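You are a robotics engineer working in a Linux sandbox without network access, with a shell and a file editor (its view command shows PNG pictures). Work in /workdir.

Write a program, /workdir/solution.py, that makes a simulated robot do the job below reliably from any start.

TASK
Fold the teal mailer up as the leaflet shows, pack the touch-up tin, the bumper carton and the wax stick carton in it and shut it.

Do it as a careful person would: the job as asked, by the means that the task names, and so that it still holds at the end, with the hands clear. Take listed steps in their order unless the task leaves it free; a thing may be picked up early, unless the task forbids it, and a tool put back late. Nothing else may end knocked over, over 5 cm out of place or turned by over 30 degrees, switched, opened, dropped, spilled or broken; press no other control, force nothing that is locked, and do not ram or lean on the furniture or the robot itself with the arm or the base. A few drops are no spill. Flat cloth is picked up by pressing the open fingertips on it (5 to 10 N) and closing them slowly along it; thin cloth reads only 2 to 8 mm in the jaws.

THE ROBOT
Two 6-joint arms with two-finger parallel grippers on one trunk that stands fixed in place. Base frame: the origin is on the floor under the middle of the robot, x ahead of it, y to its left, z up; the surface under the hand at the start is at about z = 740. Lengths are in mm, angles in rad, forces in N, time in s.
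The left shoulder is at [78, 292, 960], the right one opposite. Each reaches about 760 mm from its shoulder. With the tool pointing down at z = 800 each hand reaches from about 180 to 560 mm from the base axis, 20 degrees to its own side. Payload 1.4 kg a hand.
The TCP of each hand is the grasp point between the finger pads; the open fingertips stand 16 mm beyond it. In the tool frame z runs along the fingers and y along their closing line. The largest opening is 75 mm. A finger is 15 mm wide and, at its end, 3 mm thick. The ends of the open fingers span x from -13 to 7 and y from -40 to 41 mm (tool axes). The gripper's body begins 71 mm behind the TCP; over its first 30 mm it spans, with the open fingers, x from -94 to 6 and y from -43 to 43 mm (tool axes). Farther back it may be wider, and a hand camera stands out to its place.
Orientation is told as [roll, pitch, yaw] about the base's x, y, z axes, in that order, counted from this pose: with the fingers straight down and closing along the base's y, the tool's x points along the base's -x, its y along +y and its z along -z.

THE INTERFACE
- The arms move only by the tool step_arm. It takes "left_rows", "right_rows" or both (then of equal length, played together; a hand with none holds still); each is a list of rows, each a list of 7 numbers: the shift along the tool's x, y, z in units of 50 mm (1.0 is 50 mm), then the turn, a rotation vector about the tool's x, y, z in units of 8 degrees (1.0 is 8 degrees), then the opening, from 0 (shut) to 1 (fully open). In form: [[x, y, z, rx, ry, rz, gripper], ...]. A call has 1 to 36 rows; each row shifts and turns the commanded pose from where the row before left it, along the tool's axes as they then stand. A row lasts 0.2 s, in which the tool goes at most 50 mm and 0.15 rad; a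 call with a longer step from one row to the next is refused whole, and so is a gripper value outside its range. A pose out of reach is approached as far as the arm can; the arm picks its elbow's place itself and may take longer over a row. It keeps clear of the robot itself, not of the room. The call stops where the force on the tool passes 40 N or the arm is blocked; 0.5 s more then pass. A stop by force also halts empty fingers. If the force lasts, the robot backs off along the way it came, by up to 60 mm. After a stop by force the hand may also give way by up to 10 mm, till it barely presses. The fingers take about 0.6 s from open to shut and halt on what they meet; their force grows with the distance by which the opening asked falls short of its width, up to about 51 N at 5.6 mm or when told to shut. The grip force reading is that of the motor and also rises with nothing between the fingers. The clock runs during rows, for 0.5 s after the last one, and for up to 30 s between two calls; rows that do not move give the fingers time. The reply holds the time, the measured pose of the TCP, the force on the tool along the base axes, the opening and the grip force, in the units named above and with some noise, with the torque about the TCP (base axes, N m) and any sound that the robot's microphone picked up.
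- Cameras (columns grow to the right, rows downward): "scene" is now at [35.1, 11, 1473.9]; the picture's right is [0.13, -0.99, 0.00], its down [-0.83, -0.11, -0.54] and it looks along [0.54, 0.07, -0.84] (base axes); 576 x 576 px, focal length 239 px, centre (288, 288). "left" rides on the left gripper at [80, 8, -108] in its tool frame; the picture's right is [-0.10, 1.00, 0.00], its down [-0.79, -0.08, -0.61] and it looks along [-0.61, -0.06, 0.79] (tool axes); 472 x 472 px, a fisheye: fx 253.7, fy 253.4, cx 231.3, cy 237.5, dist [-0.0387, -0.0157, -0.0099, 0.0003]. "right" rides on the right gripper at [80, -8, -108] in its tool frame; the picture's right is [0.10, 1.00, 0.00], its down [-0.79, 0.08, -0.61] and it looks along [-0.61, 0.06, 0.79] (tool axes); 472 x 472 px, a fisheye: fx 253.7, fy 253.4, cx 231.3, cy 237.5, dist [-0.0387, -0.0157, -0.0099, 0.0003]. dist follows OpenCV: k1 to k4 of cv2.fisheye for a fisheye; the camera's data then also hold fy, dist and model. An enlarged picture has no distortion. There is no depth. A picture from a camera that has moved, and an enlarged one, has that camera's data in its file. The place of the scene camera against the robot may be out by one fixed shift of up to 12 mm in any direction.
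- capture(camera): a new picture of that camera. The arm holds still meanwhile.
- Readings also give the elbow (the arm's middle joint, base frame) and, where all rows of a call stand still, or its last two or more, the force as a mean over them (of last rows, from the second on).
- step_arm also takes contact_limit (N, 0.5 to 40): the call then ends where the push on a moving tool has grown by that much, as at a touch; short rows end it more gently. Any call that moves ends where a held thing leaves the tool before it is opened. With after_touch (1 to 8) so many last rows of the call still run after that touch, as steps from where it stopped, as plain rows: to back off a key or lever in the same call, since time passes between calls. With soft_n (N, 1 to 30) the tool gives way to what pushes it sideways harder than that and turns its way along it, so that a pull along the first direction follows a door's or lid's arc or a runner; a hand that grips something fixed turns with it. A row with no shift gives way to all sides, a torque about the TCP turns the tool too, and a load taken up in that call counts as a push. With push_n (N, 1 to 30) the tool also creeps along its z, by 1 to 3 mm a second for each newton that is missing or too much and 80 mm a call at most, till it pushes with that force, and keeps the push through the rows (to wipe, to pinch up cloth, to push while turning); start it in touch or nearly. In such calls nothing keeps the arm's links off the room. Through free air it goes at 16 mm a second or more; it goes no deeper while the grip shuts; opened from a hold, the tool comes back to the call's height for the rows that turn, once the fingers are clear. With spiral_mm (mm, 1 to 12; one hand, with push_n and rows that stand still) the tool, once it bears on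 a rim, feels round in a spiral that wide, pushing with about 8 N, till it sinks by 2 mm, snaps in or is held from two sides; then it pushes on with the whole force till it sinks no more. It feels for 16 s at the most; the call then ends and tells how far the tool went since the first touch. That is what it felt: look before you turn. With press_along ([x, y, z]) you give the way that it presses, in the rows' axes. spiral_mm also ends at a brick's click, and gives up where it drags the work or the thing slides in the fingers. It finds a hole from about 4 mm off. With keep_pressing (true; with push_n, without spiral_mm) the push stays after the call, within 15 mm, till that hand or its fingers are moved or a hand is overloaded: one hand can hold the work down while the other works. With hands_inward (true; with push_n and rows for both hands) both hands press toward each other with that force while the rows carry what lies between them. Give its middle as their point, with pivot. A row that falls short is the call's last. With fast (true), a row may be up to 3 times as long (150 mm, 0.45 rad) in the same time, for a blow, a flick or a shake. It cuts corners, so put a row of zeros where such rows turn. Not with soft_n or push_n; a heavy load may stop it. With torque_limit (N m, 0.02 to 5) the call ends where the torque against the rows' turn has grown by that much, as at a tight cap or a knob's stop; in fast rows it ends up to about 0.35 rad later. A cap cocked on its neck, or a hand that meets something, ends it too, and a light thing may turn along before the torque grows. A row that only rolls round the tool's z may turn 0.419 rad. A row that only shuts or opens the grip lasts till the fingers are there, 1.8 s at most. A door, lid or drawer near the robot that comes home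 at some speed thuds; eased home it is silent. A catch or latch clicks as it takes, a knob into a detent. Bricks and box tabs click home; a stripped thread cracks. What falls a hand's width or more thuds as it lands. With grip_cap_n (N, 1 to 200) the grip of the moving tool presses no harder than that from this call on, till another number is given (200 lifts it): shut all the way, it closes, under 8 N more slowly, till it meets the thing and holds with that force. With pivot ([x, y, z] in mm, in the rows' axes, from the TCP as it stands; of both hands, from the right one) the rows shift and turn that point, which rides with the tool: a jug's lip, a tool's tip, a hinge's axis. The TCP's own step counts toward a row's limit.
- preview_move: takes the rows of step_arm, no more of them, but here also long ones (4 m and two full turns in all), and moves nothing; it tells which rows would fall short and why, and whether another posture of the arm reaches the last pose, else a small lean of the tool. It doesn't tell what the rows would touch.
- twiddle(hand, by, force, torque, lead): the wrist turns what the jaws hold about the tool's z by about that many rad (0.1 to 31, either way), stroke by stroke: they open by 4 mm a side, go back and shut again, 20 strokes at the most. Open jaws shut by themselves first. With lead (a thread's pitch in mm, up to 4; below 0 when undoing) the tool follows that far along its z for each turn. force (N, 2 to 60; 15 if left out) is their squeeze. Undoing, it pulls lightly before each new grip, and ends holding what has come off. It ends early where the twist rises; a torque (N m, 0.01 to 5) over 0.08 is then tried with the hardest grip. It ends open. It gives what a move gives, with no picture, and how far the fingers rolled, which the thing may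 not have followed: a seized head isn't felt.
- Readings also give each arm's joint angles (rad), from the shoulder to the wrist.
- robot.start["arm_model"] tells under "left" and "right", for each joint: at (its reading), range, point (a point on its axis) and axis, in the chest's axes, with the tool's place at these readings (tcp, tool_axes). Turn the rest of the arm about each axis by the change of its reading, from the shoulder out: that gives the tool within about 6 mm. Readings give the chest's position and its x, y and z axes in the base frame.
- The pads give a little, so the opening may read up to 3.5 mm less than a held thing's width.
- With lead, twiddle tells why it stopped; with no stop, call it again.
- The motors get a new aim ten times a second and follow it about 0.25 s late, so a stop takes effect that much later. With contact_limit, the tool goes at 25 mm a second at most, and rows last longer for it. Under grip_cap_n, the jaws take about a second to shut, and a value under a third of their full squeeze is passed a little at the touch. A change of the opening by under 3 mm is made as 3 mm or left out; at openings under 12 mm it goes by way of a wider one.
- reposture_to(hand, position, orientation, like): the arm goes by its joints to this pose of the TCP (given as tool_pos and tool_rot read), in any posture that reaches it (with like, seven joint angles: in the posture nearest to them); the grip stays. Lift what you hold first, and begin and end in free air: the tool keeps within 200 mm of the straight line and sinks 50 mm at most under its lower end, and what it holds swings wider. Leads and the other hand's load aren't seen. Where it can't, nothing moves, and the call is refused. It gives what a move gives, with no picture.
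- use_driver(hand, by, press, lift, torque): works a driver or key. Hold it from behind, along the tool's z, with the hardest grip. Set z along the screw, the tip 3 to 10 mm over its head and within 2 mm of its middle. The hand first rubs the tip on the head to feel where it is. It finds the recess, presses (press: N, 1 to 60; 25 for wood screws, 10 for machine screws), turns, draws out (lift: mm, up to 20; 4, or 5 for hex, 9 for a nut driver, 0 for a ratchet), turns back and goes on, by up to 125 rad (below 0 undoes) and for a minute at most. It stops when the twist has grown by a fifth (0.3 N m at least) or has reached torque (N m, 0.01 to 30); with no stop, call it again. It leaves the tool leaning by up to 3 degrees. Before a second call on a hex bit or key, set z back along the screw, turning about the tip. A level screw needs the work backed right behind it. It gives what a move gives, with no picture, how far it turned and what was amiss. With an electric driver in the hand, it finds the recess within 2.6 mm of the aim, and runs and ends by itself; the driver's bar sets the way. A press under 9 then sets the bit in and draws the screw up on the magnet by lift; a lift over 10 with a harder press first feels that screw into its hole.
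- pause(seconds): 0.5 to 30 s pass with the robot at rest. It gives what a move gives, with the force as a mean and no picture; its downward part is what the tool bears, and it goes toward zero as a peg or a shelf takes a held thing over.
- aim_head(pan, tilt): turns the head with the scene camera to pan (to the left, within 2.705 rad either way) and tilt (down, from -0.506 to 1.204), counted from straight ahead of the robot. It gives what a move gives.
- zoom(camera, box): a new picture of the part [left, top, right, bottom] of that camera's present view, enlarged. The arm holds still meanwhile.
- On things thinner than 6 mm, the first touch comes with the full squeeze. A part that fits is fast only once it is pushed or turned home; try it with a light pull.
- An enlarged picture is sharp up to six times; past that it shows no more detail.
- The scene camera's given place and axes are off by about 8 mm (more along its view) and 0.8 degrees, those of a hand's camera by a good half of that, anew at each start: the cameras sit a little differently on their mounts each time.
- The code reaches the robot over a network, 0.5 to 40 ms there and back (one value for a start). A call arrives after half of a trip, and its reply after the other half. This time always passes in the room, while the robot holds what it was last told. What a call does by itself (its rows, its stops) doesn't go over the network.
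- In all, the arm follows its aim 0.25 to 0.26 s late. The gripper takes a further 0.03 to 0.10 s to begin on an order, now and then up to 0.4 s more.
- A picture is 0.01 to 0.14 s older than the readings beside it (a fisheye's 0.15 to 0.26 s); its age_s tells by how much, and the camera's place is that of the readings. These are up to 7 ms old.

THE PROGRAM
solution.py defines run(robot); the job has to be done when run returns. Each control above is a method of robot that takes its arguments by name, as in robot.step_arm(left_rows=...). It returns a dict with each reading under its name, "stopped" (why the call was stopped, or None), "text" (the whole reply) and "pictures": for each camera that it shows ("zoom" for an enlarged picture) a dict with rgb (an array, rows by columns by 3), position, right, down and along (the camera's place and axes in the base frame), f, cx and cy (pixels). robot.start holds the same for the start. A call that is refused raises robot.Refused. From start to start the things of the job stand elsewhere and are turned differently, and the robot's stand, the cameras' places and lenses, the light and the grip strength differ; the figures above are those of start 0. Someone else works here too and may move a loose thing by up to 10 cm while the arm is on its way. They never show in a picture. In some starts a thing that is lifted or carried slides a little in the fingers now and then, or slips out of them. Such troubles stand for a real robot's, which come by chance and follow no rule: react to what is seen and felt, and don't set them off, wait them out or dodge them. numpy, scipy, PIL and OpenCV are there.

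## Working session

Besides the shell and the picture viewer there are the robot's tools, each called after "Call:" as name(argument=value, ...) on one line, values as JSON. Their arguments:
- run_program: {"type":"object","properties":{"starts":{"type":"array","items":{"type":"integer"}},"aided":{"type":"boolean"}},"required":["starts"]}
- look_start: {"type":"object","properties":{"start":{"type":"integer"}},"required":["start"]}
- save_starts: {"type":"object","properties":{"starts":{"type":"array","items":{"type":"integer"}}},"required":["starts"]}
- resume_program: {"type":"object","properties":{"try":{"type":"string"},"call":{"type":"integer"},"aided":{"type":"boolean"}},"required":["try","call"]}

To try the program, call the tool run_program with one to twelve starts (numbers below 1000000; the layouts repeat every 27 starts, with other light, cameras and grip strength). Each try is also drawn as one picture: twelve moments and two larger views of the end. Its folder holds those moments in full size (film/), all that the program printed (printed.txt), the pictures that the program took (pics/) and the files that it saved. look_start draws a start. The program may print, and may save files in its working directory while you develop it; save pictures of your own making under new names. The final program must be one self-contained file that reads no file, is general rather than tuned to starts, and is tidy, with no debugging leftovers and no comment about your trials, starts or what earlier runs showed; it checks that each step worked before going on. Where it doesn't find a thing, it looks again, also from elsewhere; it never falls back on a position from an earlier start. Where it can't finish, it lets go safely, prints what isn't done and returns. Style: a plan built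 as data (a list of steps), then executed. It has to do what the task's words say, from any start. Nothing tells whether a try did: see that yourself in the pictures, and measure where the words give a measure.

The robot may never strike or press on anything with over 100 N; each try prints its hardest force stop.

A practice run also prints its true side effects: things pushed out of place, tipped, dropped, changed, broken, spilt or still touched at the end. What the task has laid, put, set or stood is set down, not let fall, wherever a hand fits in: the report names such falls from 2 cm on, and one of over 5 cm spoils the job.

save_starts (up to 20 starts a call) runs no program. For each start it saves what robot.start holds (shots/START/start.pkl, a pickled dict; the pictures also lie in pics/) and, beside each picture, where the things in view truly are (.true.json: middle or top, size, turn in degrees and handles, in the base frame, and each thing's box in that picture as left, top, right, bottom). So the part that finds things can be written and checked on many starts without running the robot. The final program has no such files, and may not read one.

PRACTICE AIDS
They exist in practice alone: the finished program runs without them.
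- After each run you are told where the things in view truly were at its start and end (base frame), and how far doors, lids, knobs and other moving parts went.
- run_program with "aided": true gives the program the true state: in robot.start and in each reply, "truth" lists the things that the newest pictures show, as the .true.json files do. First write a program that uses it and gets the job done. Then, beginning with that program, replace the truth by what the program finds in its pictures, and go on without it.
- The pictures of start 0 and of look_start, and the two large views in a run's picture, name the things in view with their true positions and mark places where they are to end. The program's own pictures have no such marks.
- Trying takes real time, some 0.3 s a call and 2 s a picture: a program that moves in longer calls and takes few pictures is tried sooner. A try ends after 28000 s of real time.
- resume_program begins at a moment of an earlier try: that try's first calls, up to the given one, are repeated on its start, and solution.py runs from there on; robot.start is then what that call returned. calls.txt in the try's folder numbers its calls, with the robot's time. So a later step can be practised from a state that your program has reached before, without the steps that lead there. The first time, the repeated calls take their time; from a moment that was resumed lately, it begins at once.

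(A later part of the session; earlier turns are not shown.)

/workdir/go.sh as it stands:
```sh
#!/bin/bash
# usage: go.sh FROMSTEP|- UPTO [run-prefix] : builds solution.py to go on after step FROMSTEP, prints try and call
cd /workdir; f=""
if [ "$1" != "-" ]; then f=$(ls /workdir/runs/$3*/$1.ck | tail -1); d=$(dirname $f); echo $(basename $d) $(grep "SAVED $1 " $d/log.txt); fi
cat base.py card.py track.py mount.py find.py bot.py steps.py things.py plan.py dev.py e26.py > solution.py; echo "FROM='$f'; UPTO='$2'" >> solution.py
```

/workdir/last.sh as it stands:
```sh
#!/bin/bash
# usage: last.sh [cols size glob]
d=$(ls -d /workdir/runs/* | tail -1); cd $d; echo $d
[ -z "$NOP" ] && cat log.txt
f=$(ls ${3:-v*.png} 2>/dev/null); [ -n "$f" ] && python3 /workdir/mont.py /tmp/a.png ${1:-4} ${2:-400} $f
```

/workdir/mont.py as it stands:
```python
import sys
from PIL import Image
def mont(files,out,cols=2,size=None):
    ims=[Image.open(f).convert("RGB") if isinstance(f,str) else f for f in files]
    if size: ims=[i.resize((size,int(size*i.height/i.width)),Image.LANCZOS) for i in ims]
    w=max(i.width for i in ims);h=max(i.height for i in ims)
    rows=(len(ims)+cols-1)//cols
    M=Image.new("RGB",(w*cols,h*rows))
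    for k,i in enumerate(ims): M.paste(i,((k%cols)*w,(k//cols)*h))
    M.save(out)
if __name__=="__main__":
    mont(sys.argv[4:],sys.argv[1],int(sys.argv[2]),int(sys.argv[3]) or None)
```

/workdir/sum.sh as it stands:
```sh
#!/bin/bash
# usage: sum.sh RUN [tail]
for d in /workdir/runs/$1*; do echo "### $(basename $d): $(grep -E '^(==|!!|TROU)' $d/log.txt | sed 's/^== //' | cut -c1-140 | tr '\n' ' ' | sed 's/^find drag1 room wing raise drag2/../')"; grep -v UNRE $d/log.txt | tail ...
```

```bash
cd /workdir && cat things.py plan.py e26.py dev.py
```

```text
ASIDE=Way((430,210,210),ori(270,10,60)); SHOULDER={h:A(60,-300*SIDE[h]) for h in HANDS}
OUTLINE=np.array([(*p,0) for _,_,_,P in PANELS.values() for p in P])
def survey(b,turn=0):
    """looks over the table from the head, with both arms out of the way"""
    b.go('both',(ASIDE,Way((330,300,330),ori(270,45,90)))[turn%2],frame=DESK,hold=3); b.n+=1
    u,v=Cam(b.robot.start['pictures']['scene']).proj(A(450,0,TABLE)); w=190+30*min(turn,1)
    r=b.robot.zoom(camera='scene',box=[float(np.clip(x,0,576)) for x in(u-w,v-w,u+w,v+w)]); b.truth=r.get('truth',b.truth); items_now(b,'survey')
    return View(r['pictures']['zoom'],[V for a in b.a.values() for V in a.parts().values()])
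def locate(b):
    """finds the mailer, the things still to be packed and the leaflet, wherever they are"""
    wanted=[k for k in SIZES if k not in b.packed]; M=None; b.items={}
    for turn in range(3):
        v=survey(b,turn); M=search(v,b.ang,b.M) if M is None else M; b.foot=b.foot or find_leaflet(v)
        b.items.update({k:X for k in wanted if k not in b.items and (X:=find_item(v,k)) is not None})
        if M is not None and len(b.items)==len(wanted): break
    if M is None: raise Trouble('the mailer is not to be seen')
    b.place(M,15,2); b.foot=b.foot or ap(M,OUTLINE)[:,0].max()+20
    b.go({h:[Way((max(200-SIDE[h]*M[1,3],140),np.clip(M[0,3]-70,260,380),180),ori(320,8,140),1)] for h in HANDS},frame=DESK,hold=3)
    for h in HANDS:
        pic=b.picture(h)
        if not b.a[h].calibrated: b.calibrate(h,pic)
        b.sight(h,'locate',pic=pic,wide=True); b.sight(h,'locate',pic=pic)
    b.edge=b.edge or ap(b.M,OUTLINE)[:,0].min()
    tell(b,f'located {b.M[:2,3]} {yaw_of(b.M):.0f} foot {b.foot}')
def route(b,N):
    """the poses through which the flat blank slides to N without touching the leaflet"""
    n=math.ceil(max(norm(N[:2,3]-b.M[:2,3])/20,abs(wrap(yaw_of(N)-yaw_of(b.M)))/5,2)); poses=[mix(b.M,N,t) for t in np.linspace(0,1,n+1)]
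    for X in poses[1:-1]: X[0,3]-=max(ap(X,OUTLINE)[:,0].max()-b.foot+10,0)*(b.ang['back']<20)
    return poses
FLAT_SPOTS=A(*[(u*s,v,0) for s in(1,-1) for u,v in[(u,v) for u in(40,85,130,160,200,225) for v in(-30,0,30)]+[(u,v) for u in(30,70) for v in(-95,90,150,200,260)]+[(120,185),(125,90),(125,-85)]])
SIDE_SPOTS=A(*[(u*s,v,0) for s in(1,-1) for u in(200,220) for v in(-25,0,25)])
def tow_spots(poses,spots,edge):
    """two points of the card on which the hands can bear all along the way"""
    P=np.array([ap(X,spots)[:,:2] for X in poses]); cost={}
    for h in HANDS:
        r=norm(P-SHOULDER[h],axis=2); cost[h]=np.where(((P[...,0]>edge)&(r<460)&(r>230)).all(0),norm(P-A(370,-150*SIDE[h]),axis=2).max(0),np.inf)
    C=np.where((P[:,:,None,1]-P[:,None,:,1]).min(0)>260,cost['left'][:,None]+cost['right'],np.inf)
    return dict(zip(HANDS,spots[list(np.unravel_index(C.argmin(),C.shape))])) if C.min()<np.inf else None
def drag(b,N,spots):
    """two fingertips bear on the card and slide it over the table"""
    edge=np.clip(b.edge+10,270,315)
    def W(h,X,z,f=None,**k): p=ap(inv(DESK)@X,pts[h]); return Way((p[0]*SIDE[h],p[1],z),ori(315),0,f,**k)
    for leg in range(9):
        if norm(b.M[:2,3]-N[:2,3])<7+leg and abs(wrap(yaw_of(b.M)-yaw_of(N)))<2+leg/2: return
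        poses=route(b,N)
        while (pts:=tow_spots(poses,spots,edge)) is None:
            if len(poses)<3: raise Trouble('the hands find no hold on the card')
            poses.pop()
        b.go({h:[W(h,b.M,70),W(h,b.M,35)] for h in HANDS},frame=DESK,hold=2)
        for h in HANDS: b.sight(h,'drag')
        b.go({h:[W(h,b.M,8,step=10),W(h,b.M,2,(0,0,-6),step=3)] for h in HANDS},frame=DESK); ways={h:[] for h in HANDS}; far=0
        for h in HANDS:
            for X,Y in itertools.pairwise(poses):
                d=(ap(Y,pts[h])-ap(X,pts[h]))@DESK[:3,:3]*A(SIDE[h],1,1); far+=norm(d)/2; ways[h].append(W(h,Y,2,d/max(norm(d),2)*2.5+A(0,0,-6),step=8))
        b.go(ways,frame=DESK,hold=2); pull={h:ways[h][-1].f for h in HANDS}
        for tug in range(4):
            lag={h:(ap(b.a[h].want,TIP)-ap(b.a[h].now,TIP))@DESK[:3,:3]*A(SIDE[h],1,0) for h in HANDS}; log('lag',*lag.values())
            if max(map(norm,lag.values()))<3.5: break
            pull={h:np.clip(pull[h]+.15*lag[h],-6,6) for h in HANDS}; b.go({h:[W(h,Y,2,pull[h])] for h in HANDS},frame=DESK,hold=2)
        b.go({h:[W(h,Y,2,(0,0,-6)),W(h,Y,3),W(h,Y,12),W(h,Y,70)] for h in HANDS},frame=DESK,hold=2); b.M=Y; b.sight('left','dragged',moved=3+far/8,wide=True); b.sight('right','dragged'); tell(b,f'dragged {len(poses)} {pts["left"][:2]} {pts["right"][:2]}')
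    raise Trouble('the card does not follow the fingers')
def first_place(b): return flat(max(min(np.clip(b.edge+28,305,328),b.foot-322),285),0,-90)
def work_place(b): return flat(np.clip(b.foot-215,392,408),0,-90)
WORK_ZONE=A(*[(x,y*s) for s in(1,-1) for x,y in((150,385),(440,385),(560,215),(640,110))])
def intrusion(p,zones): return max(0,*[cv2.pointPolygonTest(cv2.convexHull(Z[:,:2].astype(np.float32)),(float(p[0]),float(p[1])),True)+60 for Z in zones])
def hand_for(b,name): return 'left' if b.items[name][1,3]>(-60 if name=='tin' else 60) else 'right'
def bearing(h,p): return math.atan2(*(p[:2]-SHOULDER[h])[::-1])/D
def facing(p,azimuth): return flat(*p[:2],azimuth-90)
def item_way(z,lean,gap=None,back=0,**k): return Way((0,4-back,z),ori(270,lean,90),None if gap is None else gap/75,**k)
def fits(b,h,F,lean,z=5):
    """whether the hand can come down at F, clear of the robot and of the standing mailer"""
    for up in(z,75):
        P=b.posed(h,item_way(up,lean,back=up/4),F)
        if P is None or b.ang['back']>20 and (np.abs(ap(inv(b.M),P)-A(0,20,150))<A(175,100,180)).all(1).any(): return False
    return True
def grasp_for(b,h,name,leans):
    X=b.items[name]; radial=bearing(h,X[:2,3]); turns=(0,25,-25,50,-50) if name=='tin' else sorted(wrap(yaw_of(X)-radial+A(0,180)),key=abs)
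    return next(((F,lean) for lean in leans for t in turns if abs(t)<105 and fits(b,h,F:=facing(X[:2,3],radial+t),lean)),None)
def glance(b,h,name,F,lean,z):
    """looks at a thing from over the place where it was last seen; true if it is still there"""
    b.go(h,item_way(z,lean,75,z/4),frame=F,hold=3); X=find_item(b.view(h),name,b.items[name]); items_now(b,'glance')
    if X is None: raise Trouble(f'the {name} is gone from its place')
    old,b.items[name]=b.items[name],X; turn=0 if name=='tin' else (yaw_of(X)-yaw_of(F))%180-90
    return flat(*X[:2,3],yaw_of(F)+turn) if norm(X[:2,3]-old[:2,3])<35 and abs(turn)<20 else None
def holding(b,h,name): return abs(b.a[h].gap-SIZES[name][1]+2)<6
def pick(b,h,name,F,lean):
    """takes a thing by its width and lifts it a little; false if it has moved meanwhile"""
    b.go(h,item_way(130,lean,75,50),frame=F,hold=0)
    for z in(75,38):
        if (F:=glance(b,h,name,F,lean,z)) is None: return False
    wide=min(SIZES[name][1]+26,75); b.go(h,item_way(30,lean,wide,step=10),item_way(5,lean,step=8),frame=F,hold=2,trim=1)
    b.go(h,item_way(5,lean,0),frame=F,hold=7,grip_cap_n=25); b.go(h,item_way(45,lean,step=10),frame=F,hold=2); b.picture(h); items_now(b,f'picked gap {b.a[h].gap}')
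    if not holding(b,h,name): raise Trouble(f'the {name} is not in the fingers')
    return True
def free_spot(b,h,name,zones,lean,z=5):
    """the nearest place on the table that is out of the way and within reach"""
    p=b.items[name][:2,3]; others=[X[:2,3] for k,X in b.items.items() if k!=name]; blank=[ap(b.M,OUTLINE)]
    def cost(q):
        near=min([norm(p+(q-p)*t-o)*(1 if t==1 else 1.4 if z>10 else 9) for o in others for t in(.25,.5,.75,1)],default=999)
        return norm(q-p)+20*(intrusion(q,zones+blank)+2*max(110-near,0))+(25 if z>10 else 3)*max(norm(q-SHOULDER[h])-(460 if z>10 else 520),0)
    spots=[A(x,-SIDE[h]*y) for x in np.arange(370,min(b.foot-65,600),20) for y in np.arange(260,461,20)]
    return next((F for q in sorted(spots,key=cost) if fits(b,h,F:=facing(q,bearing(h,q)),lean,z)),None)
def shift(b,name,zones):
    """moves a thing to a free place: carried if the fingers can get round it, else slid under a fingertip"""
    h=hand_for(b,name); p=b.items[name][:2,3]; height=SIZES[name][2]
    if grasp:=grasp_for(b,h,name,(30,15,0,42,-15)):
        F,lean=grasp; spot=free_spot(b,h,name,zones,lean); log('carry',name,lean,spot is not None and spot[:2,3])
        if spot is None: raise Trouble(f'there is no free place for the {name}')
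        if not pick(b,h,name,F,lean): return
        b.go(h,item_way(45,lean,step=18),item_way(4,lean,step=6),frame=spot,hold=2); wide=min(SIZES[name][1]+20,75)
        if not holding(b,h,name): raise Trouble(f'the {name} slipped from the fingers')
        b.go(h,item_way(4,lean,wide),frame=spot,hold=3,grip_cap_n=200); b.go(h,item_way(40,lean,back=10,step=12),frame=spot,hold=0); b.items[name]=spot@T(rz(90))
    else:
        F=facing(p,bearing(h,p)); lean=next((a for a in(30,40,48,55) if fits(b,h,F,a,height)),55); spot=free_spot(b,h,name,zones,30,height); log('tow',name,lean,spot is not None and spot[:2,3])
        if spot is None: raise Trouble(f'there is no free place for the {name}')
        b.go(h,item_way(130,lean,75,80),frame=F,hold=0)
        for z in(75,45): glance(b,h,name,F,lean,z); X=b.items[name]; F=facing(X[:2,3],yaw_of(F)+90)
        pull=(spot[:3,3]-F[:3,3])/max(norm(spot[:3,3]-F[:3,3]),1)*2+A(0,0,-6); sided=lambda G:pull@G[:3,:3]*A(SIDE[h],1,1)
        b.go(h,item_way(height+15,lean,16,4),item_way(height+5,lean,back=4,step=5),item_way(height,lean,back=4,f=(0,0,-6),step=2),frame=F,hold=2)
        b.go(h,item_way(height,lean,back=4,f=sided(F)),frame=F,hold=0); b.go(h,item_way(height,30,back=4,f=sided(spot),step=10),item_way(height+1,30,back=4),item_way(height+25,30,back=4),frame=spot); b.items[name]=spot@inv(F)@X; lean=30
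    glance(b,h,name,spot,lean,75); b.go(h,item_way(130,lean,back=50),frame=spot,hold=0)
def clear(b,zones):
    """moves whatever lies in these zones out of them; true if anything was moved"""
    for n in range(8):
        name=max(b.items,key=lambda k:intrusion(b.items[k][:2,3],zones),default=None)
        if name is None or intrusion(b.items[name][:2,3],zones)<15: return n>0
        h=hand_for(b,name); b.go(OTHER[h],ASIDE,frame=DESK,hold=0); shift(b,name,zones+[WORK_ZONE])
    raise Trouble(f'the {name} stays in the way')
def square_up(b):
    if clear(b,[ap(X,OUTLINE) for X in route(b,first_place(b))[1:]]): locate(b)
    drag(b,first_place(b),FLAT_SPOTS)
def make_room(b):
    if clear(b,[WORK_ZONE]): locate(b)
def bring_forward(b): drag(b,work_place(b),SIDE_SPOTS)
PACK_LEAN=31
def pack(b,name,u,push=0):
    """sets a thing down on the floor of the box, u to the side of its middle, and nudges it that much farther out"""
    for attempt in range(5):
        if name not in b.items: raise Trouble(f'the {name} is not to be seen')
        h=hand_for(b,name); grasp=grasp_for(b,h,name,(PACK_LEAN,))
        if grasp is None: shift(b,name,[])
        elif pick(b,h,name,*grasp): break
    else: raise Trouble(f'the {name} cannot be taken')
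    R=ori(270,PACK_LEAN,90); out=np.sign(u*SIDE[h]); u*=SIDE[h]; wide=SIZES[name][1]+9
    b.go(h,Way((215,-20,45),R,step=18),Way((190,-20,100),R),Way((u,0,100),R,step=18),hold=3); b.sight(h,'box'); items_now(b,f'over {b.a[h].gap}')
    if not holding(b,h,name): raise Trouble(f'the {name} slipped from the fingers')
    b.go(h,Way((u,7,90),R),Way((u,7,35),R,step=10),trim=1); b.go(h,Way((u,7,6),R,step=6),hold=2); b.go(h,Way((u,7,6),R,wide/75),hold=3,grip_cap_n=200); b.picture(h); items_now(b,'set'); tell(b,'set',h)
    if push:
        tip=(2,-out*wide/2,16); b.go(h,*[Way((u+out*(x-wide/2),7,z),ry(-out*t)@R,tip=tip,step=4) for x,z,t in((0,7,6),(push+5,7,12),(push,8,12),(0,32,6))]); b.picture(h); items_now(b,'pushed')
    b.go(h,Way((u,5,35),R),Way((u,0,100),R),Way((u*.5,-10,110),R,1),hold=2); X=find_item(b.view(h),name,b.M@T(p=(u*SIDE[h],4,0)),60); items_now(b,'packed'); tell(b,'packed')
    if X is not None and (np.abs(ap(inv(b.M),X[:3,3])[:2])<A(85,40)).all(): b.packed.add(name); del b.items[name]
def bent(**least): return lambda b:all(b.ang[k.replace('_',' ')]>=x for k,x in least.items())
def always(b): return True
def inside(name): return lambda b:name in b.packed
def ear_hold(h): return (anchor,h,(50,0),ori(0,26,180),30,22,90,75)
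LEFT_ROLL=(anchor,'right',(60,-18),ori(0,17,172),0,22,110); RIGHT_ROLL=(anchor,'left',(55,-18),ori(0,17,172),0,22,110); SIDE_HOLD=(anchor,'left',(210,0),ori(270),50)
EARS={h:ear_hold(OTHER[h]) for h in HANDS}
PLAN=[
 ('find',None,(locate,),always),
 ('drag1',None,(square_up,),always),
 ('room',None,(make_room,),always),
 ('wing',(anchor,'left',(105,186),ori(270,15,90),50),(lift,'right',('wing',),(152.5,186),20,50),always),
 ('raise',(anchor,'left',(60,0),ori(0,27,134),0),(raise_back,'right',104),bent(back=35)),
 ('drag2',None,(bring_forward,),always),
 ('frontup',(anchor,'left',(25,-72),ori(0,30,178),0,20,110),(raise_front,'right',60),bent(front=20)),
 ('back',SIDE_HOLD,(crease_back,'right'),bent(back=78)),
 ('lean',SIDE_HOLD,(lean_lid,'right'),always),
 ('front',(anchor,'left',(174,2),ori(0,35,180),44,26,110),(crease_front,'right'),bent(front=78)),
 ('rbear',EARS['right'],(fold_ear,'right','back'),bent(right_back_ear=70)),
 ('rfear',EARS['right'],(fold_ear,'right','front'),bent(right_front_ear=70)),
 ('lbear',EARS['left'],(fold_ear,'left','back'),bent(left_back_ear=70)),
 ('lfear',EARS['left'],(fold_ear,'left','front'),bent(left_front_ear=70)),
 ('leftlift',LEFT_ROLL,(lift,'left',('outer','top','inner'),(247.5,-5),14,56,-1,24),always),
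 ('sback',LEFT_ROLL,(straighten,'left','back',89),always),
 ('sfront',LEFT_ROLL,(straighten,'left','front',90),always),
 ('leftroll',LEFT_ROLL,(roll_side,'left'),always),
 ('flatten',RIGHT_ROLL,(flatten_wing,'right'),always),
 ('rightlift',RIGHT_ROLL,(lift,'right',('outer','top','inner'),(247.5,-5),14,54,-1,24),always),
 ('rightroll',RIGHT_ROLL,(roll_side,'right'),always),
 ('refind',None,(locate,),always),
 ('tin',None,(pack,'tin',-40,13),inside('tin')),
 ('wax',None,(pack,'wax stick carton',52,12),inside('wax stick carton')),
 ('bumper',None,(pack,'bumper carton',12),inside('bumper carton')),
 ('leftwing',(hold_lid,'right'),(fold_wing,'left'),bent(left_wing=75)),
 ('rightwing',(hold_lid,'left'),(fold_wing,'right'),bent(right_wing=75)),
 ('tuck',(hold_lid,'left'),(bend_tuck,'left'),bent(tuck=30)),
 ('shut',None,(shut_lid,'right'),always),
]
def regroup(b):
    """ends the hold, if there is one, and brings both hands to their sides of the mailer"""
    if b.M is None: return
    if b.held: b.go(OTHER[b.held[1]],READY,hold=0); let_go(b) if b.hold else release_lid(b,b.held[1])
    b.held=None; b.go('both',READY if abs(wrap(yaw_of(b.M)+90))<15 and abs(b.M[1,3])<60 else ASIDE,frame=b.M if abs(wrap(yaw_of(b.M)+90))<15 and abs(b.M[1,3])<60 else DESK,hold=0)
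def perform(b,name,hold,work,done):
    if hold is None or b.held!=name_of(hold):
        if work[0] not in(locate,square_up,make_room) or b.held: regroup(b)
        if hold: hold[0](b,*hold[1:]); b.held=name_of(hold)
    work[0](b,*work[1:])
    if not done(b): raise Trouble('not done: '+name)
def name_of(hold): return (hold[0].__name__,hold[1],*hold[2:3])
def main(robot):
    if FROM: b=load(robot,FROM)
    else:
        b=Bot(robot); b.held=None
        for h in HANDS: b.calibrate(h,robot.start['pictures'][h])
    on=not FROM
    for step in PLAN:
        name=step[0]
        if on:
            log('==',name); perform(b,*step); save(b,name)
            if name==UPTO: break
        on=on or FROM.endswith('/'+name+'.ck')
_log=open('log.txt','w'); _trace=[]
def log(*a): _log.write(' '.join(str(x) for x in a)+'\n'); _log.flush()
def planned(b): pass
def abbr(k): return ''.join(w[0] for w in k.split()) if ' ' in k else k
def truth_of(truth):
    P={t['name']:t for t in truth}; m=P.get('teal mailer')
    return m and flat(*m['centre'][:2],m['yaw']),{short(k):t['now'] for k,t in P.items() if 'now' in t}
def trace(b):
    r=b.r; odd=[k[:110]+':'+str(v)[:150] for k,v in r.items() if not(k.startswith(('left_','right_','chest','head','left joints','right joints','stop')) or k in('text','clock','pictures','truth'))]
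    if r['stopped'] or odd: log('!!',b.n,(r['stopped'] or '').replace('; the commanded pose is now the measured one',''),*odd)
    M,Z=truth_of(b.truth); b.tang=dict(getattr(b,'tang',{}),**Z)
    if M is not None: b.tM=M
    _trace.append(dict(n=b.n,M=getattr(b,'tM',None),ang=dict(b.tang),q={h:(a.q,a.gap,a.c.bias,a.c.shift) for h,a in b.a.items()})); pickle.dump(_trace,open('trace.pkl','wb'))
def tell(b,tag='',*hs):
    M,Z=truth_of(b.truth); m=[t for t in b.truth if t['name']=='teal mailer']
    o=f"m{[int(x) for x in m[0]['centre']]}{m[0]['yaw']:.0f}"+(f" tilt{m[0]['tilt']}" if m[0]['tilt'] else '') if m else ''
    last=getattr(b,'told',{}); b.told=dict(last,**Z)
    log(f'[{b.n}]',tag,o,*[f"{abbr(k)}={x:.0f}" for k,x in sorted(Z.items()) if abs(x-last.get(k,0))>=1],*[f"| {h[0]} {b.where(h)} e{b.miss(h)} g{b.a[h].gap:.0f}" for h in hs])
def overlay(v,G,ang,k=1):
    im=(255*(v.rgb/255)**.75).astype(np.uint8); im[~v.free]=im[~v.free]*.8; im=cv2.resize(im,None,fx=k,fy=k); i,P,q,n,b,X=v.rim(G,ang); d,ok=v.match(q,n,3)
    for p,g,o in zip(q,ok&(abs(d)<1.3),v.open(q)):
        if o: cv2.circle(im,tuple((p*k).astype(int)),1,(255,255,0) if g else (255,0,0),-1)
    return im
def sighted(b,h,v,r,old,tag):
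    a=b.a[h]; im=overlay(v,r['G'],r['ang']); cv2.putText(im,f'{b.n} {h[0]} {tag}',(3,16),0,.55,(255,255,255),1); Image.fromarray(im).save(f'v{b.n:03d}.png')
    Z=truth_of(b.truth)[1]
    pickle.dump(dict(pic=v.cam.pic,pose=v.pose,free=v.free,M=b.M,G=r['G'],ang=r['ang'],tang=dict(getattr(b,'tang',{}),**Z),h=h),open(f'v{b.n:03d}.pkl','wb'))
    log(f'[{b.n}] see',h[0],tag,r['count'],round(r['share'],2),b.where(h)-old,*[f"{abbr(k)}:{b.ang[k]:.0f}/{x:.0f}" for k,x in Z.items() if abs(b.ang[k]-x)>2])
def snap(b,P=(0,0,60),half=220):
    if not hasattr(b,'sc'): b.sc=b.picture('scene')
    c=Cam(b.sc); P=ap(b.M,P); u,v=c.proj(P); w=c.f[0]*half/norm(P-c.p); b.n+=1
    Image.fromarray(b.robot.zoom(camera='scene',box=[float(x) for x in(u-w,v-w,u+w,v+w)])['pictures']['zoom']['rgb']).save(f'v{b.n:03d}.png')
def save(b,name):
    d=dict(vars(b),robot=None,a={h:dict(vars(a),c=vars(a.c),motor=vars(a.motor)) for h,a in b.a.items()}); pickle.dump(d,open(name+'.ck','wb')); log('SAVED',name,b.n)
def load(robot,path):
    b=Bot.__new__(Bot); d=pickle.load(open(path,'rb')); vars(b).update(d); b.robot=robot; b.a={}
    for h,v in d['a'].items():
        a=Arm.__new__(Arm); vars(a).update(v); a.c=Chain.__new__(Chain); vars(a.c).update(v['c']); a.motor=Chain.__new__(Chain); vars(a.motor).update(v['motor']); b.a[h]=a
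    return b
def run(robot):
    try: main(robot)
    except Trouble as e: log('TROUBLE',e)
    except Exception:
        import traceback; log(traceback.format_exc()[-700:])
def begin(robot):
    b=Bot(robot); M=truth_of(b.truth)[0]; b.place(M)
    for h in HANDS: b.calibrate(h,robot.start['pictures'][h])
    for h in HANDS: b.sight(h,'start',pic=robot.start['pictures'][h])
    return b
def tipview(b,h,half=35,P=None):
    a=b.a[h]; c=Cam(b.r.get('pictures',{}).get(h) or b.picture(h)); X=ap(inv(a.mount),a.tip) if P is None else ap(inv(a.now@a.mount)@b.M,P); u,v=c.pix(X); w=c.f[0]*half/norm(X); b.n+=1
    r=b.robot.zoom(camera=h,box=[float(x) for x in(u-w,v-w,u+w,v+w)]); b.truth=r.get('truth',b.truth); im=(255*(r['pictures']['zoom']['rgb']/255)**.7).astype(np.uint8)
    cv2.putText(im,f'{b.n} {h[0]}',(3,24),0,.8,(255,255,255),2); Image.fromarray(im).save(f'v{b.n:03d}.png')
def st(b,h,tag):
    b.picture(h); Z=truth_of(b.truth)[1]; log(b.n,tag,[Z.get(h+' '+k) for k in('outer','top','inner','front ear','back ear')],Z.get('front'),Z.get('back'),b.where(h),b.a[h].gap,b.r[h+'_gripper_force'])

def found(v,name,X):
    im=v.rgb.copy()
    if X is not None: cv2.polylines(im,[cv2.convexHull(pixels(v,ap(X,solid(name))).astype(np.int32))],True,(0,255,0))
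    found.n=getattr(found,'n',0)+1; Image.fromarray(im).save(f'f{found.n:03d}.png'); pickle.dump((v.cam.pic,v.pose,v.free,name),open(f'f{found.n:03d}.pkl','wb'))
def items_now(b,tag=''): log(f'[{b.n}]',tag,*[f"{t['name'][:3]}{[int(x) for x in t['centre']]}{t['yaw']:.0f}"+(f" tilt{t['tilt']}" if t.get('tilt') else '') for t in b.truth if t['name'][:3] in('tou','bum','wax')])
```

```bash
cd /workdir && cat base.py card.py
```

```text
import math, re, itertools, pickle, time
import cv2, numpy as np
from PIL import Image
from scipy.linalg import block_diag
from scipy.ndimage import map_coordinates
from scipy.optimize import least_squares
from scipy.spatial.transform import Rotation as Rot
np.set_printoptions(precision=1,suppress=True,linewidth=170,legacy='1.25')
D=np.pi/180; HANDS=('left','right'); SIDE={'left':-1,'right':1}; OTHER={'left':'right','right':'left'}; R0=np.diag([-1.,1.,-1.]); TABLE=740
inv=np.linalg.inv; norm=np.linalg.norm
def A(*x): return np.array(x,float)
def rv(R): return Rot.from_matrix(R).as_rotvec()
def vr(v): return Rot.from_rotvec(v).as_matrix()
def rz(a): return vr(A(0,0,a*D))
def ry(a): return vr(A(0,a*D,0))
def rx(a): return vr(A(a*D,0,0))
def rpy(r): return Rot.from_euler('xyz',r).as_matrix()@R0
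def T(R=np.eye(3),p=(0,0,0)):
    M=np.eye(4); M[:3,:3]=R; M[:3,3]=p; return M
def ap(M,P): return np.asarray(P,float)@M[:3,:3].T+M[:3,3]
def mix(M,N,t): return T(M[:3,:3]@vr(t*rv(M[:3,:3].T@N[:3,:3])),M[:3,3]+t*(N[:3,3]-M[:3,3]))
def ori(cam,lean=0,to=0):
    """camera side towards azimuth cam; fingers lean by `lean` so that they point towards azimuth `to`"""
    return vr(A(np.sin(to*D),-np.cos(to*D),0)*lean*D)@rz(cam-180)@R0
def flat(x,y,yaw): return T(rz(yaw),(x,y,TABLE))
def yaw_of(M): return math.atan2(M[1,0],M[0,0])/D
DESK=flat(0,0,-90)
def skew(a): return np.array([[0,-a[2],a[1]],[a[2],0,-a[0]],[-a[1],a[0],0]])
def wrap(a): return (a+180)%360-180
def level(M): return flat(M[0,3],M[1,3],yaw_of(M))
def cs(a): return A(math.cos(a*D),math.sin(a*D))
def rodr(a,t):
    K=skew(a)
    return np.eye(3)+np.sin(t)*K+(1-np.cos(t))*K@K
class Chain:
    def __init__(s,m,chest=(0,0,960)):
        s.keep=k=[i for i,r in enumerate(m['range']) if r[1]>r[0]]
        s.q0=np.array(m['at'])[k]; s.lim=np.array(m['range'])[k]
        s.pt=np.array(m['point'])[k]+chest; s.ax=np.array(m['axis'])[k]; s.ax/=norm(s.ax,axis=1)[:,None]
        s.tcp=np.array(m['tcp'])+chest; s.R=Rot.from_matrix(np.array(m['tool_axes']).T).as_matrix()
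        s.safe=(s.lim[:,0]+A(3,3,27,3,3,3)*D,s.lim[:,1]-3*D); s.bias=np.zeros(6); s.shift=np.zeros(3)
    def fk(s,q):
        R=np.eye(3); t=s.shift; ax=[];P=[]
        for a,p,d in zip(s.ax,s.pt,q+s.bias-s.q0):
            ax.append(R@a); P.append(R@p+t)
            r=rodr(a,d); t=t+R@(p-r@p); R=R@r
        p=R@s.tcp+t; ax=np.array(ax); P=np.array(P)
        return T(R@s.R,p),np.vstack([np.cross(ax,p-P).T,ax.T]),P
    def ik(s,M,q,tip=(0,0,0),clip=True):
        """joint angles for the pose M; where it is out of reach, the point tip keeps its place and the tool leans"""
        q=np.array(q,float); w=A(1,1,1,40,40,40); lo,hi=s.safe if clip else (q-9,q+9); goal=ap(M,tip); q=np.clip(q,lo,hi)
        for i in range(60):
            N,J,_=s.fk(q); p=ap(N,tip); e=np.r_[goal-p,rv(M[:3,:3]@N[:3,:3].T)]
            J=np.vstack([J[:3]-skew(p-N[:3,3])@J[3:],J[3:]])*w[:,None]; free=np.ones(6,bool)
            for k in range(4):
                F=J*free; d=np.linalg.solve(F.T@F+np.eye(6),F.T@(w*e)); stuck=(q<=lo)&(d<0)|(q>=hi)&(d>0)
                if not stuck.any(): break
                free&=~stuck
            q=np.clip(q+d*min(1,.3/(np.abs(d).max()+1e-12)),lo,hi)
            if np.abs(d).max()<1e-4: break
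        return q,norm(e*A(1,1,1,1/D,1/D,1/D))
class Cam:
    def __init__(s,pic):
        s.pic=pic; s.p=np.array(pic['position'],float)
        s.R=Rot.from_matrix(np.array([pic['right'],pic['down'],pic['along']],float).T).as_matrix()
        s.f=np.array([pic['f'],pic.get('fy',pic['f'])]); s.c=np.array([pic['cx'],pic['cy']]); s.k=pic.get('dist')
    def pix(s,X):
        if s.k is None: return s.c+s.f*X[...,:2]/np.maximum(X[...,2:],1)
        r=norm(X[...,:2],axis=-1,keepdims=True)+1e-9; t=np.arctan2(r,X[...,2:]); k=s.k; t2=np.minimum(t,1.3)**2
        return s.c+s.f*X[...,:2]/r*t*(1+t2*(k[0]+t2*(k[1]+t2*(k[2]+t2*k[3]))))
    def proj(s,P): return s.pix((P-s.p)@s.R)
def boxp(x,y,z): return np.array(list(itertools.product(x,y,z)),float)
def cyl(a,b,r,n=8):
    a=A(*a);b=A(*b);d=(b-a)/norm(b-a);e=np.cross(d,A(.3,.5,.8));e/=norm(e);f=np.cross(d,e)
    return np.array([p+r*(np.cos(t)*e+np.sin(t)*f) for p in(a,b) for t in np.arange(n)*2*np.pi/n])
def handparts(h,gap):
    s=-SIDE[h]; o={}
    for m,n in((1,'f+'),(-1,'f-')):
        sec=[boxp(x,(0,t),(z,)) for x,t,z in(((-2,5),3,16),((-32,6),10,-28),((-62,6),24,-57))]
        for k in(0,1): o[n+str(k)]=(np.vstack(sec[k:k+2])+A(0,gap/2,0))*A(1,m,1)
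        o[n+'2']=(boxp((-82,6),(0,24),(-57,-71))+A(0,gap/2,0))*A(1,m,1)
    o['rail']=boxp((-88,5),(-43,43),(-68,-88)); o['motor']=cyl((-43.5,0,-88),(-43.5,0,-190),29); o['lump']=boxp((-94,-65),(-13,13),(-85,-112))
    o['stalk']=cyl((-20,0,-132),(85,8*s,-118),6,4); o['cam']=boxp((-12,12),(-12,12),(-24,0))@ry(-37.7).T+A(80,8*s,-108)
    return o
def armparts(h,chain,q,gap):
    M,J,P=chain.fk(q); o={k:ap(M,v) for k,v in handparts(h,gap).items()}; ax=J[3:].T; w=ap(M,(-43.5,0,-185))
    e=ax[4]*np.sign((w-P[3])@ax[4]); c=w+M[:3,2]*6
    o['wrist']=cyl(c+e*32,c+e*92,36); o['wrist2']=cyl(w-e*45,w+e*45,25); o['pitch']=cyl(P[3]-ax[3]*33,P[3]+ax[3]*33,33); o['fore']=cyl(P[2],P[3],30); o['upper']=cyl(P[1],P[2],35)
    return o
def _mirror(P): return [(-u,v) for u,v in P[::-1]]
def _both(P): return P+_mirror(P)
# name: (parent, point on the crease, direction from the crease into the panel, outline in the flat blank)
PANELS={'base':(None,(0,0),(0,1),_both([(103.4,-56.4),(103.4,56.5)])),
 'front':('base',(0,-56.4),(0,-1),[(0,-114.5)]+_both([(6,-116),(10,-120),(11,-125.3),(100,-125.3),(100,-56.4)])),
 'back':('base',(0,56.5),(0,1),_both([(100,56.5),(100,125.5)])),
 'lid':('back',(0,125.5),(0,1),_both([(92.4,125.5),(92.4,235)])),
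 'tuck':('lid',(0,235),(0,1),_both([(88,235),(88,276),(86,285.5),(81,292.5),(74,296.5),(66,298)]))}
for _s,_n in((1,'right'),(-1,'left')):
    for _k,_p,_u,_o in(('front ear','front',100,[(100,-123.5),(129,-121.5),(153,-107),(153,-64),(149.5,-60.3),(100,-60.3)]),
            ('back ear','back',100,[(100,60.3),(149.5,60.3),(153,64),(153,107),(129,121.5),(100,123.5)]),
            ('outer','base',103.4,[(103.4,-57),(110,-58),(172.2,-58),(172.2,58),(110,58),(103.4,57)]),
            ('top',_n+' outer',172.2,[(172.2,-56),(179.2,-54),(179.2,54),(172.2,56)]),
            ('inner',_n+' top',179.2,[(179.2,-54),(247.5,-51),(247.5,-42),(251,-40),(251,-20),(247.5,-18),(247.5,18),(251,20),(251,40),(247.5,42),(247.5,51),(179.2,54)]),
            ('wing','lid',92.4,[(92.4,128),(100,128.8),(110,132.6),(120,138.3),(130,146.8),(140,157.5),(152.5,174),(152.5,207.5),(92.4,229)])):
        PANELS[_n+' '+_k]=(_p,(_s*_u,0),(_s,0),_o if _s>0 else _mirror(_o))
MID=1.35
def fold(ang):
    """pose of each panel in the mailer frame: maps flat points (u,v,0 = middle of the card)"""
    X={}
    for n,(p,o,d,_) in PANELS.items():
        if p is None: X[n]=T(p=(0,0,MID)); continue
        R=vr(A(d[1],-d[0],0)*ang.get(n,0)*D); o=A(*o,0); X[n]=X[p]@T(R,o-R@o)
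    return X
def short(name):
    return name.replace('teal mailer ','').replace('wall top','top').replace(' wall','').replace('lid wing','wing').replace(' flap','')
```

```bash
cd /workdir && ./go.sh drag2 end 086 && cat geo.py | head -70 && cat d20.py
```

```text
086_start11 SAVED drag2 159
import os,sys
_cwd=os.getcwd(); os.chdir('/tmp')
for _f in 'base card track mount find bot steps things plan dev'.split(): exec(compile(open(f'/workdir/{_f}.py').read(),_f,'exec'))
os.chdir(_cwd); log=print
from scipy.spatial import ConvexHull
START=pickle.load(open('/workdir/shots/0/start.pkl','rb'))
def _grid():
    G={}
    for n,(p,o,d,P) in PANELS.items():
        P=np.array(P,np.float32); g=np.array([(u,v) for u in np.arange(P[:,0].min(),P[:,0].max(),5) for v in np.arange(P[:,1].min(),P[:,1].max(),5) if cv2.pointPolygonTest(P,(float(u),float(v)),False)>0]).reshape(-1,2)
        e=np.vstack([np.linspace(a,b,int(np.linalg.norm(a-b)/2)+2) for a,b in zip(P,np.roll(P,1,0))]); g=np.vstack([g,e]); G[n]=np.c_[g,np.zeros(len(g))]
    return G
GRID=_grid()
def clearance(parts,M,ang,lim=8):
    X=fold(ang); o={}
    for k,V in parts.items():
        E=ConvexHull(V).equations; lo=V.min(0)-lim-2; hi=V.max(0)+lim+2
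        if V[:,2].min()-740<lim and k[0]+k[-1]!='f0': o[k,'table']=V[:,2].min()-740
        for n,G in GRID.items():
            P=ap(M@X[n],G); P=P[((P>lo)&(P<hi)).all(1)]
            if len(P):
                d=(P@E[:,:3].T+E[:,3]).max(1).min()-MID
                if d<lim: o[k,n]=d
    return o
_bx=np.load('/workdir/balls.npy')
def balls(h,M,gap,P):
    C=[];R=[]; s=1 if h=='left' else -1
    for i,t in enumerate(_bx[:36].reshape(9,4)):
        if t[3]<0: continue
        for m in((1,-1) if i>=4 else (s,)): C.append(ap(M,(t[0],m*(t[1]+(gap/2 if i>=7 else 0)),t[2]))); R.append(t[3])
    for t in(0,.2,.4,.6): C.append(P[3]*(1-t)+P[2]*t); R.append(_bx[36] if t==0 else _bx[37])
    return np.array(C+[P[4],(P[4]+P[3])/2]),np.array(R+[_bx[38],_bx[39]])
def selfgap(B):
    o={}
    for h,(C,R) in B.items():
        dx=C[:,0]-168; dz=C[:,2]-860; o['body '+h[0]]=(np.where((dx>0)&(dz>0),np.hypot(dx,dz),np.maximum(dx,dz))-R).min()
    if len(B)==2:
        (C,R),(E,S)=B.values(); o['arms']=(np.linalg.norm(C[:,None]-E,axis=2)-R[:,None]-S).min()
    return o
def faces(M,ang,hands):
    F=[]
    if M is not None:
        for n,X in fold(ang).items(): F.append((ap(M@X,np.c_[PANELS[n][3],np.zeros(len(PANELS[n][3]))]),(40,190,170),True))
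    for h,parts in hands.items():
        for k,V in parts.items():
            for t in ConvexHull(V).simplices: F.append((V[t],(220,130,90) if h=='right' else (120,140,230),False))
    return F
def draw(F,c,az,el,half=220,S=400,text=''):
    w=-A(np.cos(az*D)*np.cos(el*D),np.sin(az*D)*np.cos(el*D),np.sin(el*D)); r=A(-np.sin(az*D),np.cos(az*D),0); R=np.array([r,np.cross(w,r),w])
    img=np.full((S,S,3),245,np.uint8); Z=np.full((S,S),1e9); yy,xx=np.mgrid[:S,:S]
    for V,col,edge in F:
        Q=(V-c)@R.T*S/2/half+A(S/2,S/2,0); n=np.cross(Q-Q.mean(0),np.roll(Q,1,0)-Q.mean(0)).sum(0); n/=np.linalg.norm(n)+1e-9
        m=np.zeros((S,S),np.uint8); pts=np.round(Q[:,:2]).astype(np.int32); cv2.fillPoly(m,[pts],1)
        if edge: cv2.polylines(m,[pts],True,2)
        i=np.nonzero(m); z=np.clip(Q[0,2]-((xx[i]-Q[0,0])*n[0]+(yy[i]-Q[0,1])*n[1])/(n[2]+1e-9),Q[:,2].min(),Q[:,2].max())-(m[i]==2)
        k=z<Z[i]; i=(i[0][k],i[1][k]); Z[i]=z[k]; img[i]=np.where((m[i]==2)[:,None],20,A(*col)*(.45+.55*abs(n@A(.35,.45,.82))))
    cv2.putText(img,text,(3,14),0,.45,(0,0,0)); return img
def sheet(imgs,cols,path='/tmp/a.png'):
    imgs=list(imgs); imgs+=[np.zeros_like(imgs[0])]*(-len(imgs)%cols)
    Image.fromarray(np.vstack([np.hstack(imgs[i:i+cols]) for i in range(0,len(imgs),cols)])).save(path)

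class Fake:
    """follows every command exactly"""
    start=START
    def step_arm(s,**k): return s.pause()
    def pause(s,**k): return {'stopped':None}
FRAMES=[]
def dry(fn,M=flat(375,0,-90),ang={},pre=None,every=2,lim=4,ok=()):
    global planned,tell,snap,save
    b=Bot(Fake()); b.place(M); b.ang.update(ang); worst={}; cnt=[0]
import geo; from geo import *
fold0=geo.fold; cl=geo.clearance; TILT=[0]
ww=geo.wing_way
for x in(392,408):
    def fn(b):
        b.go('both',READY); anchor(b,'left',(25,-72),ori(0,30,178),0,20,110); b.a['right'].gap=2
        for base in(0,30,60):
            M=b.M@T(p=(0,-56.4,MID))@T(rx(base))@T(p=(0,56.4,-MID)); an=dict(b.ang,front=base,back=40); 
            ps=[posed('right',wing_way(40,base=base),b.M),loaded('left',Way((25,-72,2),ori(0,30,178),0,(0,0,-20)),b.M),posed('right',wing_way(45,85,14,40),b.M)]
            print(x,base,[(round(p['e']),round(p['lim']),room(p,M,an,('wing','front'))) for p in ps[:2+(base==0)]],round(apart(*ps[:2])),selfgap({'left':ps[1]['cmd']}))
    dry(fn,flat(x,0,-90),{'right wing':30,'back':45},pre=park,ok=('wing','base','front'))
```

Call:
resume_program(try="086_start11", call=159, aided=true)

```text
start 11: the program ran to its end; ended at 295 s after 24 calls; force stops 0; side effects: none; picture: runs/087_start11/film.png
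truly, at the start (base frame, mm): teal mailer middle [264.0, 10.0, 741.0], turned -65.0 degrees; touch-up tin middle [365.0, 314.0, 751.0], turned 30.0 degrees; teal mailer inside top [267.0, 12.0, 743.0], turned -65.0 degrees; bumper carton middle [282.0, -309.0, 750.0], turned -162.0 degrees; wax stick carton middle [519.0, -268.0, 749.0], turned 126.0 degrees; teal mailer back wall middle [346.0, 49.0, 741.0], turned to -0.0 degrees (shut 90.0, open 0.0); teal mailer right inner wall middle [354.0, -183.0, 741.0], turned to 0.0 degrees (shut 90.0, open 0.0); teal mailer right wall top middle [338.0, -149.0, 741.0], turned to 0.0 degrees (shut 90.0, open 0.0); teal mailer left back ear middle [292.0, 161.0, 741.0], turned to 0.0 degrees (shut 90.0, open 0.0); teal mailer lid middle [427.0, 87.0, 741.0], turned to -0.0 degrees (shut 90.0, open 0.0); teal mailer right outer wall middle [322.0, -115.0, 741.0], turned to -0.0 degrees (shut 90.0, open 0.0); teal mailer right front ear middle [236.0, -141.0, 741.0], turned to -0.0 degrees (shut 90.0, open 0.0); teal mailer left lid wing middle [377.0, 193.0, 741.0], turned to 0.0 degrees (shut 90.0, open 0.0); teal mailer left outer wall middle [205.0, 135.0, 741.0], turned to -0.0 degrees (shut 90.0, open 0.0); teal mailer left wall top middle [189.0, 169.0, 741.0], turned to 0.0 degrees (shut 90.0, open 0.0); teal mailer right back ear middle [398.0, -65.0, 741.0], turned to 0.0 degrees (shut 90.0, open 0.0)
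truly, at the end (base frame, mm): teal mailer middle [462.0, 52.0, 741.0], turned -109.0 degrees; touch-up tin middle [377.0, 460.0, 751.0], turned 32.0 degrees; teal mailer inside top [466.0, 51.0, 743.0], turned -109.0 degrees; bumper carton middle [386.0, -452.0, 750.0], turned 153.0 degrees; wax stick carton middle [541.0, -372.0, 749.0], turned 171.0 degrees; teal mailer right lid wing middle [552.0, -102.0, 837.0], turned to 23.7 degrees (shut 90.0, open 0.0); teal mailer right back ear middle [496.0, -93.0, 765.0], turned to 0.0 degrees (shut 90.0, open 0.0); teal mailer right inner wall middle [391.0, -149.0, 743.0], turned to 0.2 degrees (shut 90.0, open 0.0); teal mailer right wall top middle [403.0, -114.0, 742.0], turned to -0.2 degrees (shut 90.0, open 0.0); teal mailer right outer wall middle [416.0, -78.0, 742.0], turned to 0.6 degrees (shut 90.0, open 0.0); teal mailer left front ear middle [422.0, 199.0, 755.0], turned to 0.1 degrees (shut 90.0, open 0.0); teal mailer lid middle [597.0, 4.0, 830.0], turned to 1.4 degrees (shut 90.0, open 0.0); teal mailer tuck flap middle [653.0, -15.0, 892.0], turned to 0.1 degrees (shut 90.0, open 0.0); teal mailer back wall middle [538.0, 25.0, 766.0], turned to 44.7 degrees (shut 90.0, open 0.0); teal mailer front wall middle [379.0, 81.0, 756.0], turned to 24.9 degrees (shut 90.0, open 0.0); teal mailer left outer wall middle [508.0, 182.0, 742.0], turned to 0.2 degrees (shut 90.0, open 0.0)
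truly, parts that move: teal mailer back wall turns from 90 (shut) to 0 (open) degrees: -0 at the start, -0 to 94.8 on the way, 44.7 at the end; teal mailer right inner wall turns from 90 (shut) to 0 (open) degrees: 0 at the start, 0 to 0.2 on the way, 0.2 at the end; teal mailer right wall top turns from 90 (shut) to 0 (open) degrees: 0 at the start, -0.2 to 0.4 on the way, -0.2 at the end; teal mailer left back ear turns from 90 (shut) to 0 (open) degrees: 0 at the start, 0 to 0.2 on the way, 0.1 at the end; teal mailer lid turns from 90 (shut) to 0 (open) degrees: -0 at the start, -5.2 to 8.3 on the way, 1.4 at the end; teal mailer right outer wall turns from 90 (shut) to 0 (open) degrees: -0 at the start, -0 to 2.6 on the way, 0.6 at the end; teal mailer right front ear turns from 90 (shut) to 0 (open) degrees: -0 at the start, -0 to 0.2 on the way, 0.2 at the end; teal mailer left lid wing turns from 90 (shut) to 0 (open) degrees: 0 at the start, 0 to 1.1 on the way, 1.1 at the end
```

```bash
cd /workdir && rm -f /tmp/a.png; ./sum.sh 087 60; NOP=1 ./last.sh 4 400 'v1[6-9]*.png'
```

```text
### 087_start11: frontup !! 172  the left forearm leant on something, up to 4 N: TROUBLE lost sight of the mailer 
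== frontup
[162] see l anchor 193 0.95 [ 2.3  1.8 -2. ]
[164] held [-4.2  5.  25. ] m[400, 4, 741]-89 back=40 | l [ 30.1 -73.4   0.3] e[ 5.1 -1.4 -1.7] g0
[166] see r wing 194 0.71 [ 0.9 -0.7 -0.3]
[167] under m[400, 4, 742]-89 lid=-0 | r [116.9 153.6  86.9] e[ 1.5 -0.1  0.3] g12
[169] pinched m[400, 4, 741]-89 back=39 rw=32 | r [113.6 150.6  90.7] e[ 0.4 -1.   1.6] g3
[171] 25 m[398, 4, 756]-89 tilt15 back=49 front=15 lo=2 lid=-5 ro=2 | r [112.5 103.6 152.3] e[ -0.8  -4.1 -10.5] g3
!! 172  the left forearm leant on something, up to 4 N:
[173] 60 m[379, 2, 784]-91 tilt48 back=47 front=48 lid=-1 | r [119.1 -11.6 215.7] e[  5.9   3.  -11.9] g3
[183] see r rest 92 0.33 [0. 0. 0.] rw:32/24 back:40/45 front:30/25
TROUBLE lost sight of the mailer
/workdir/runs/087_start11
```

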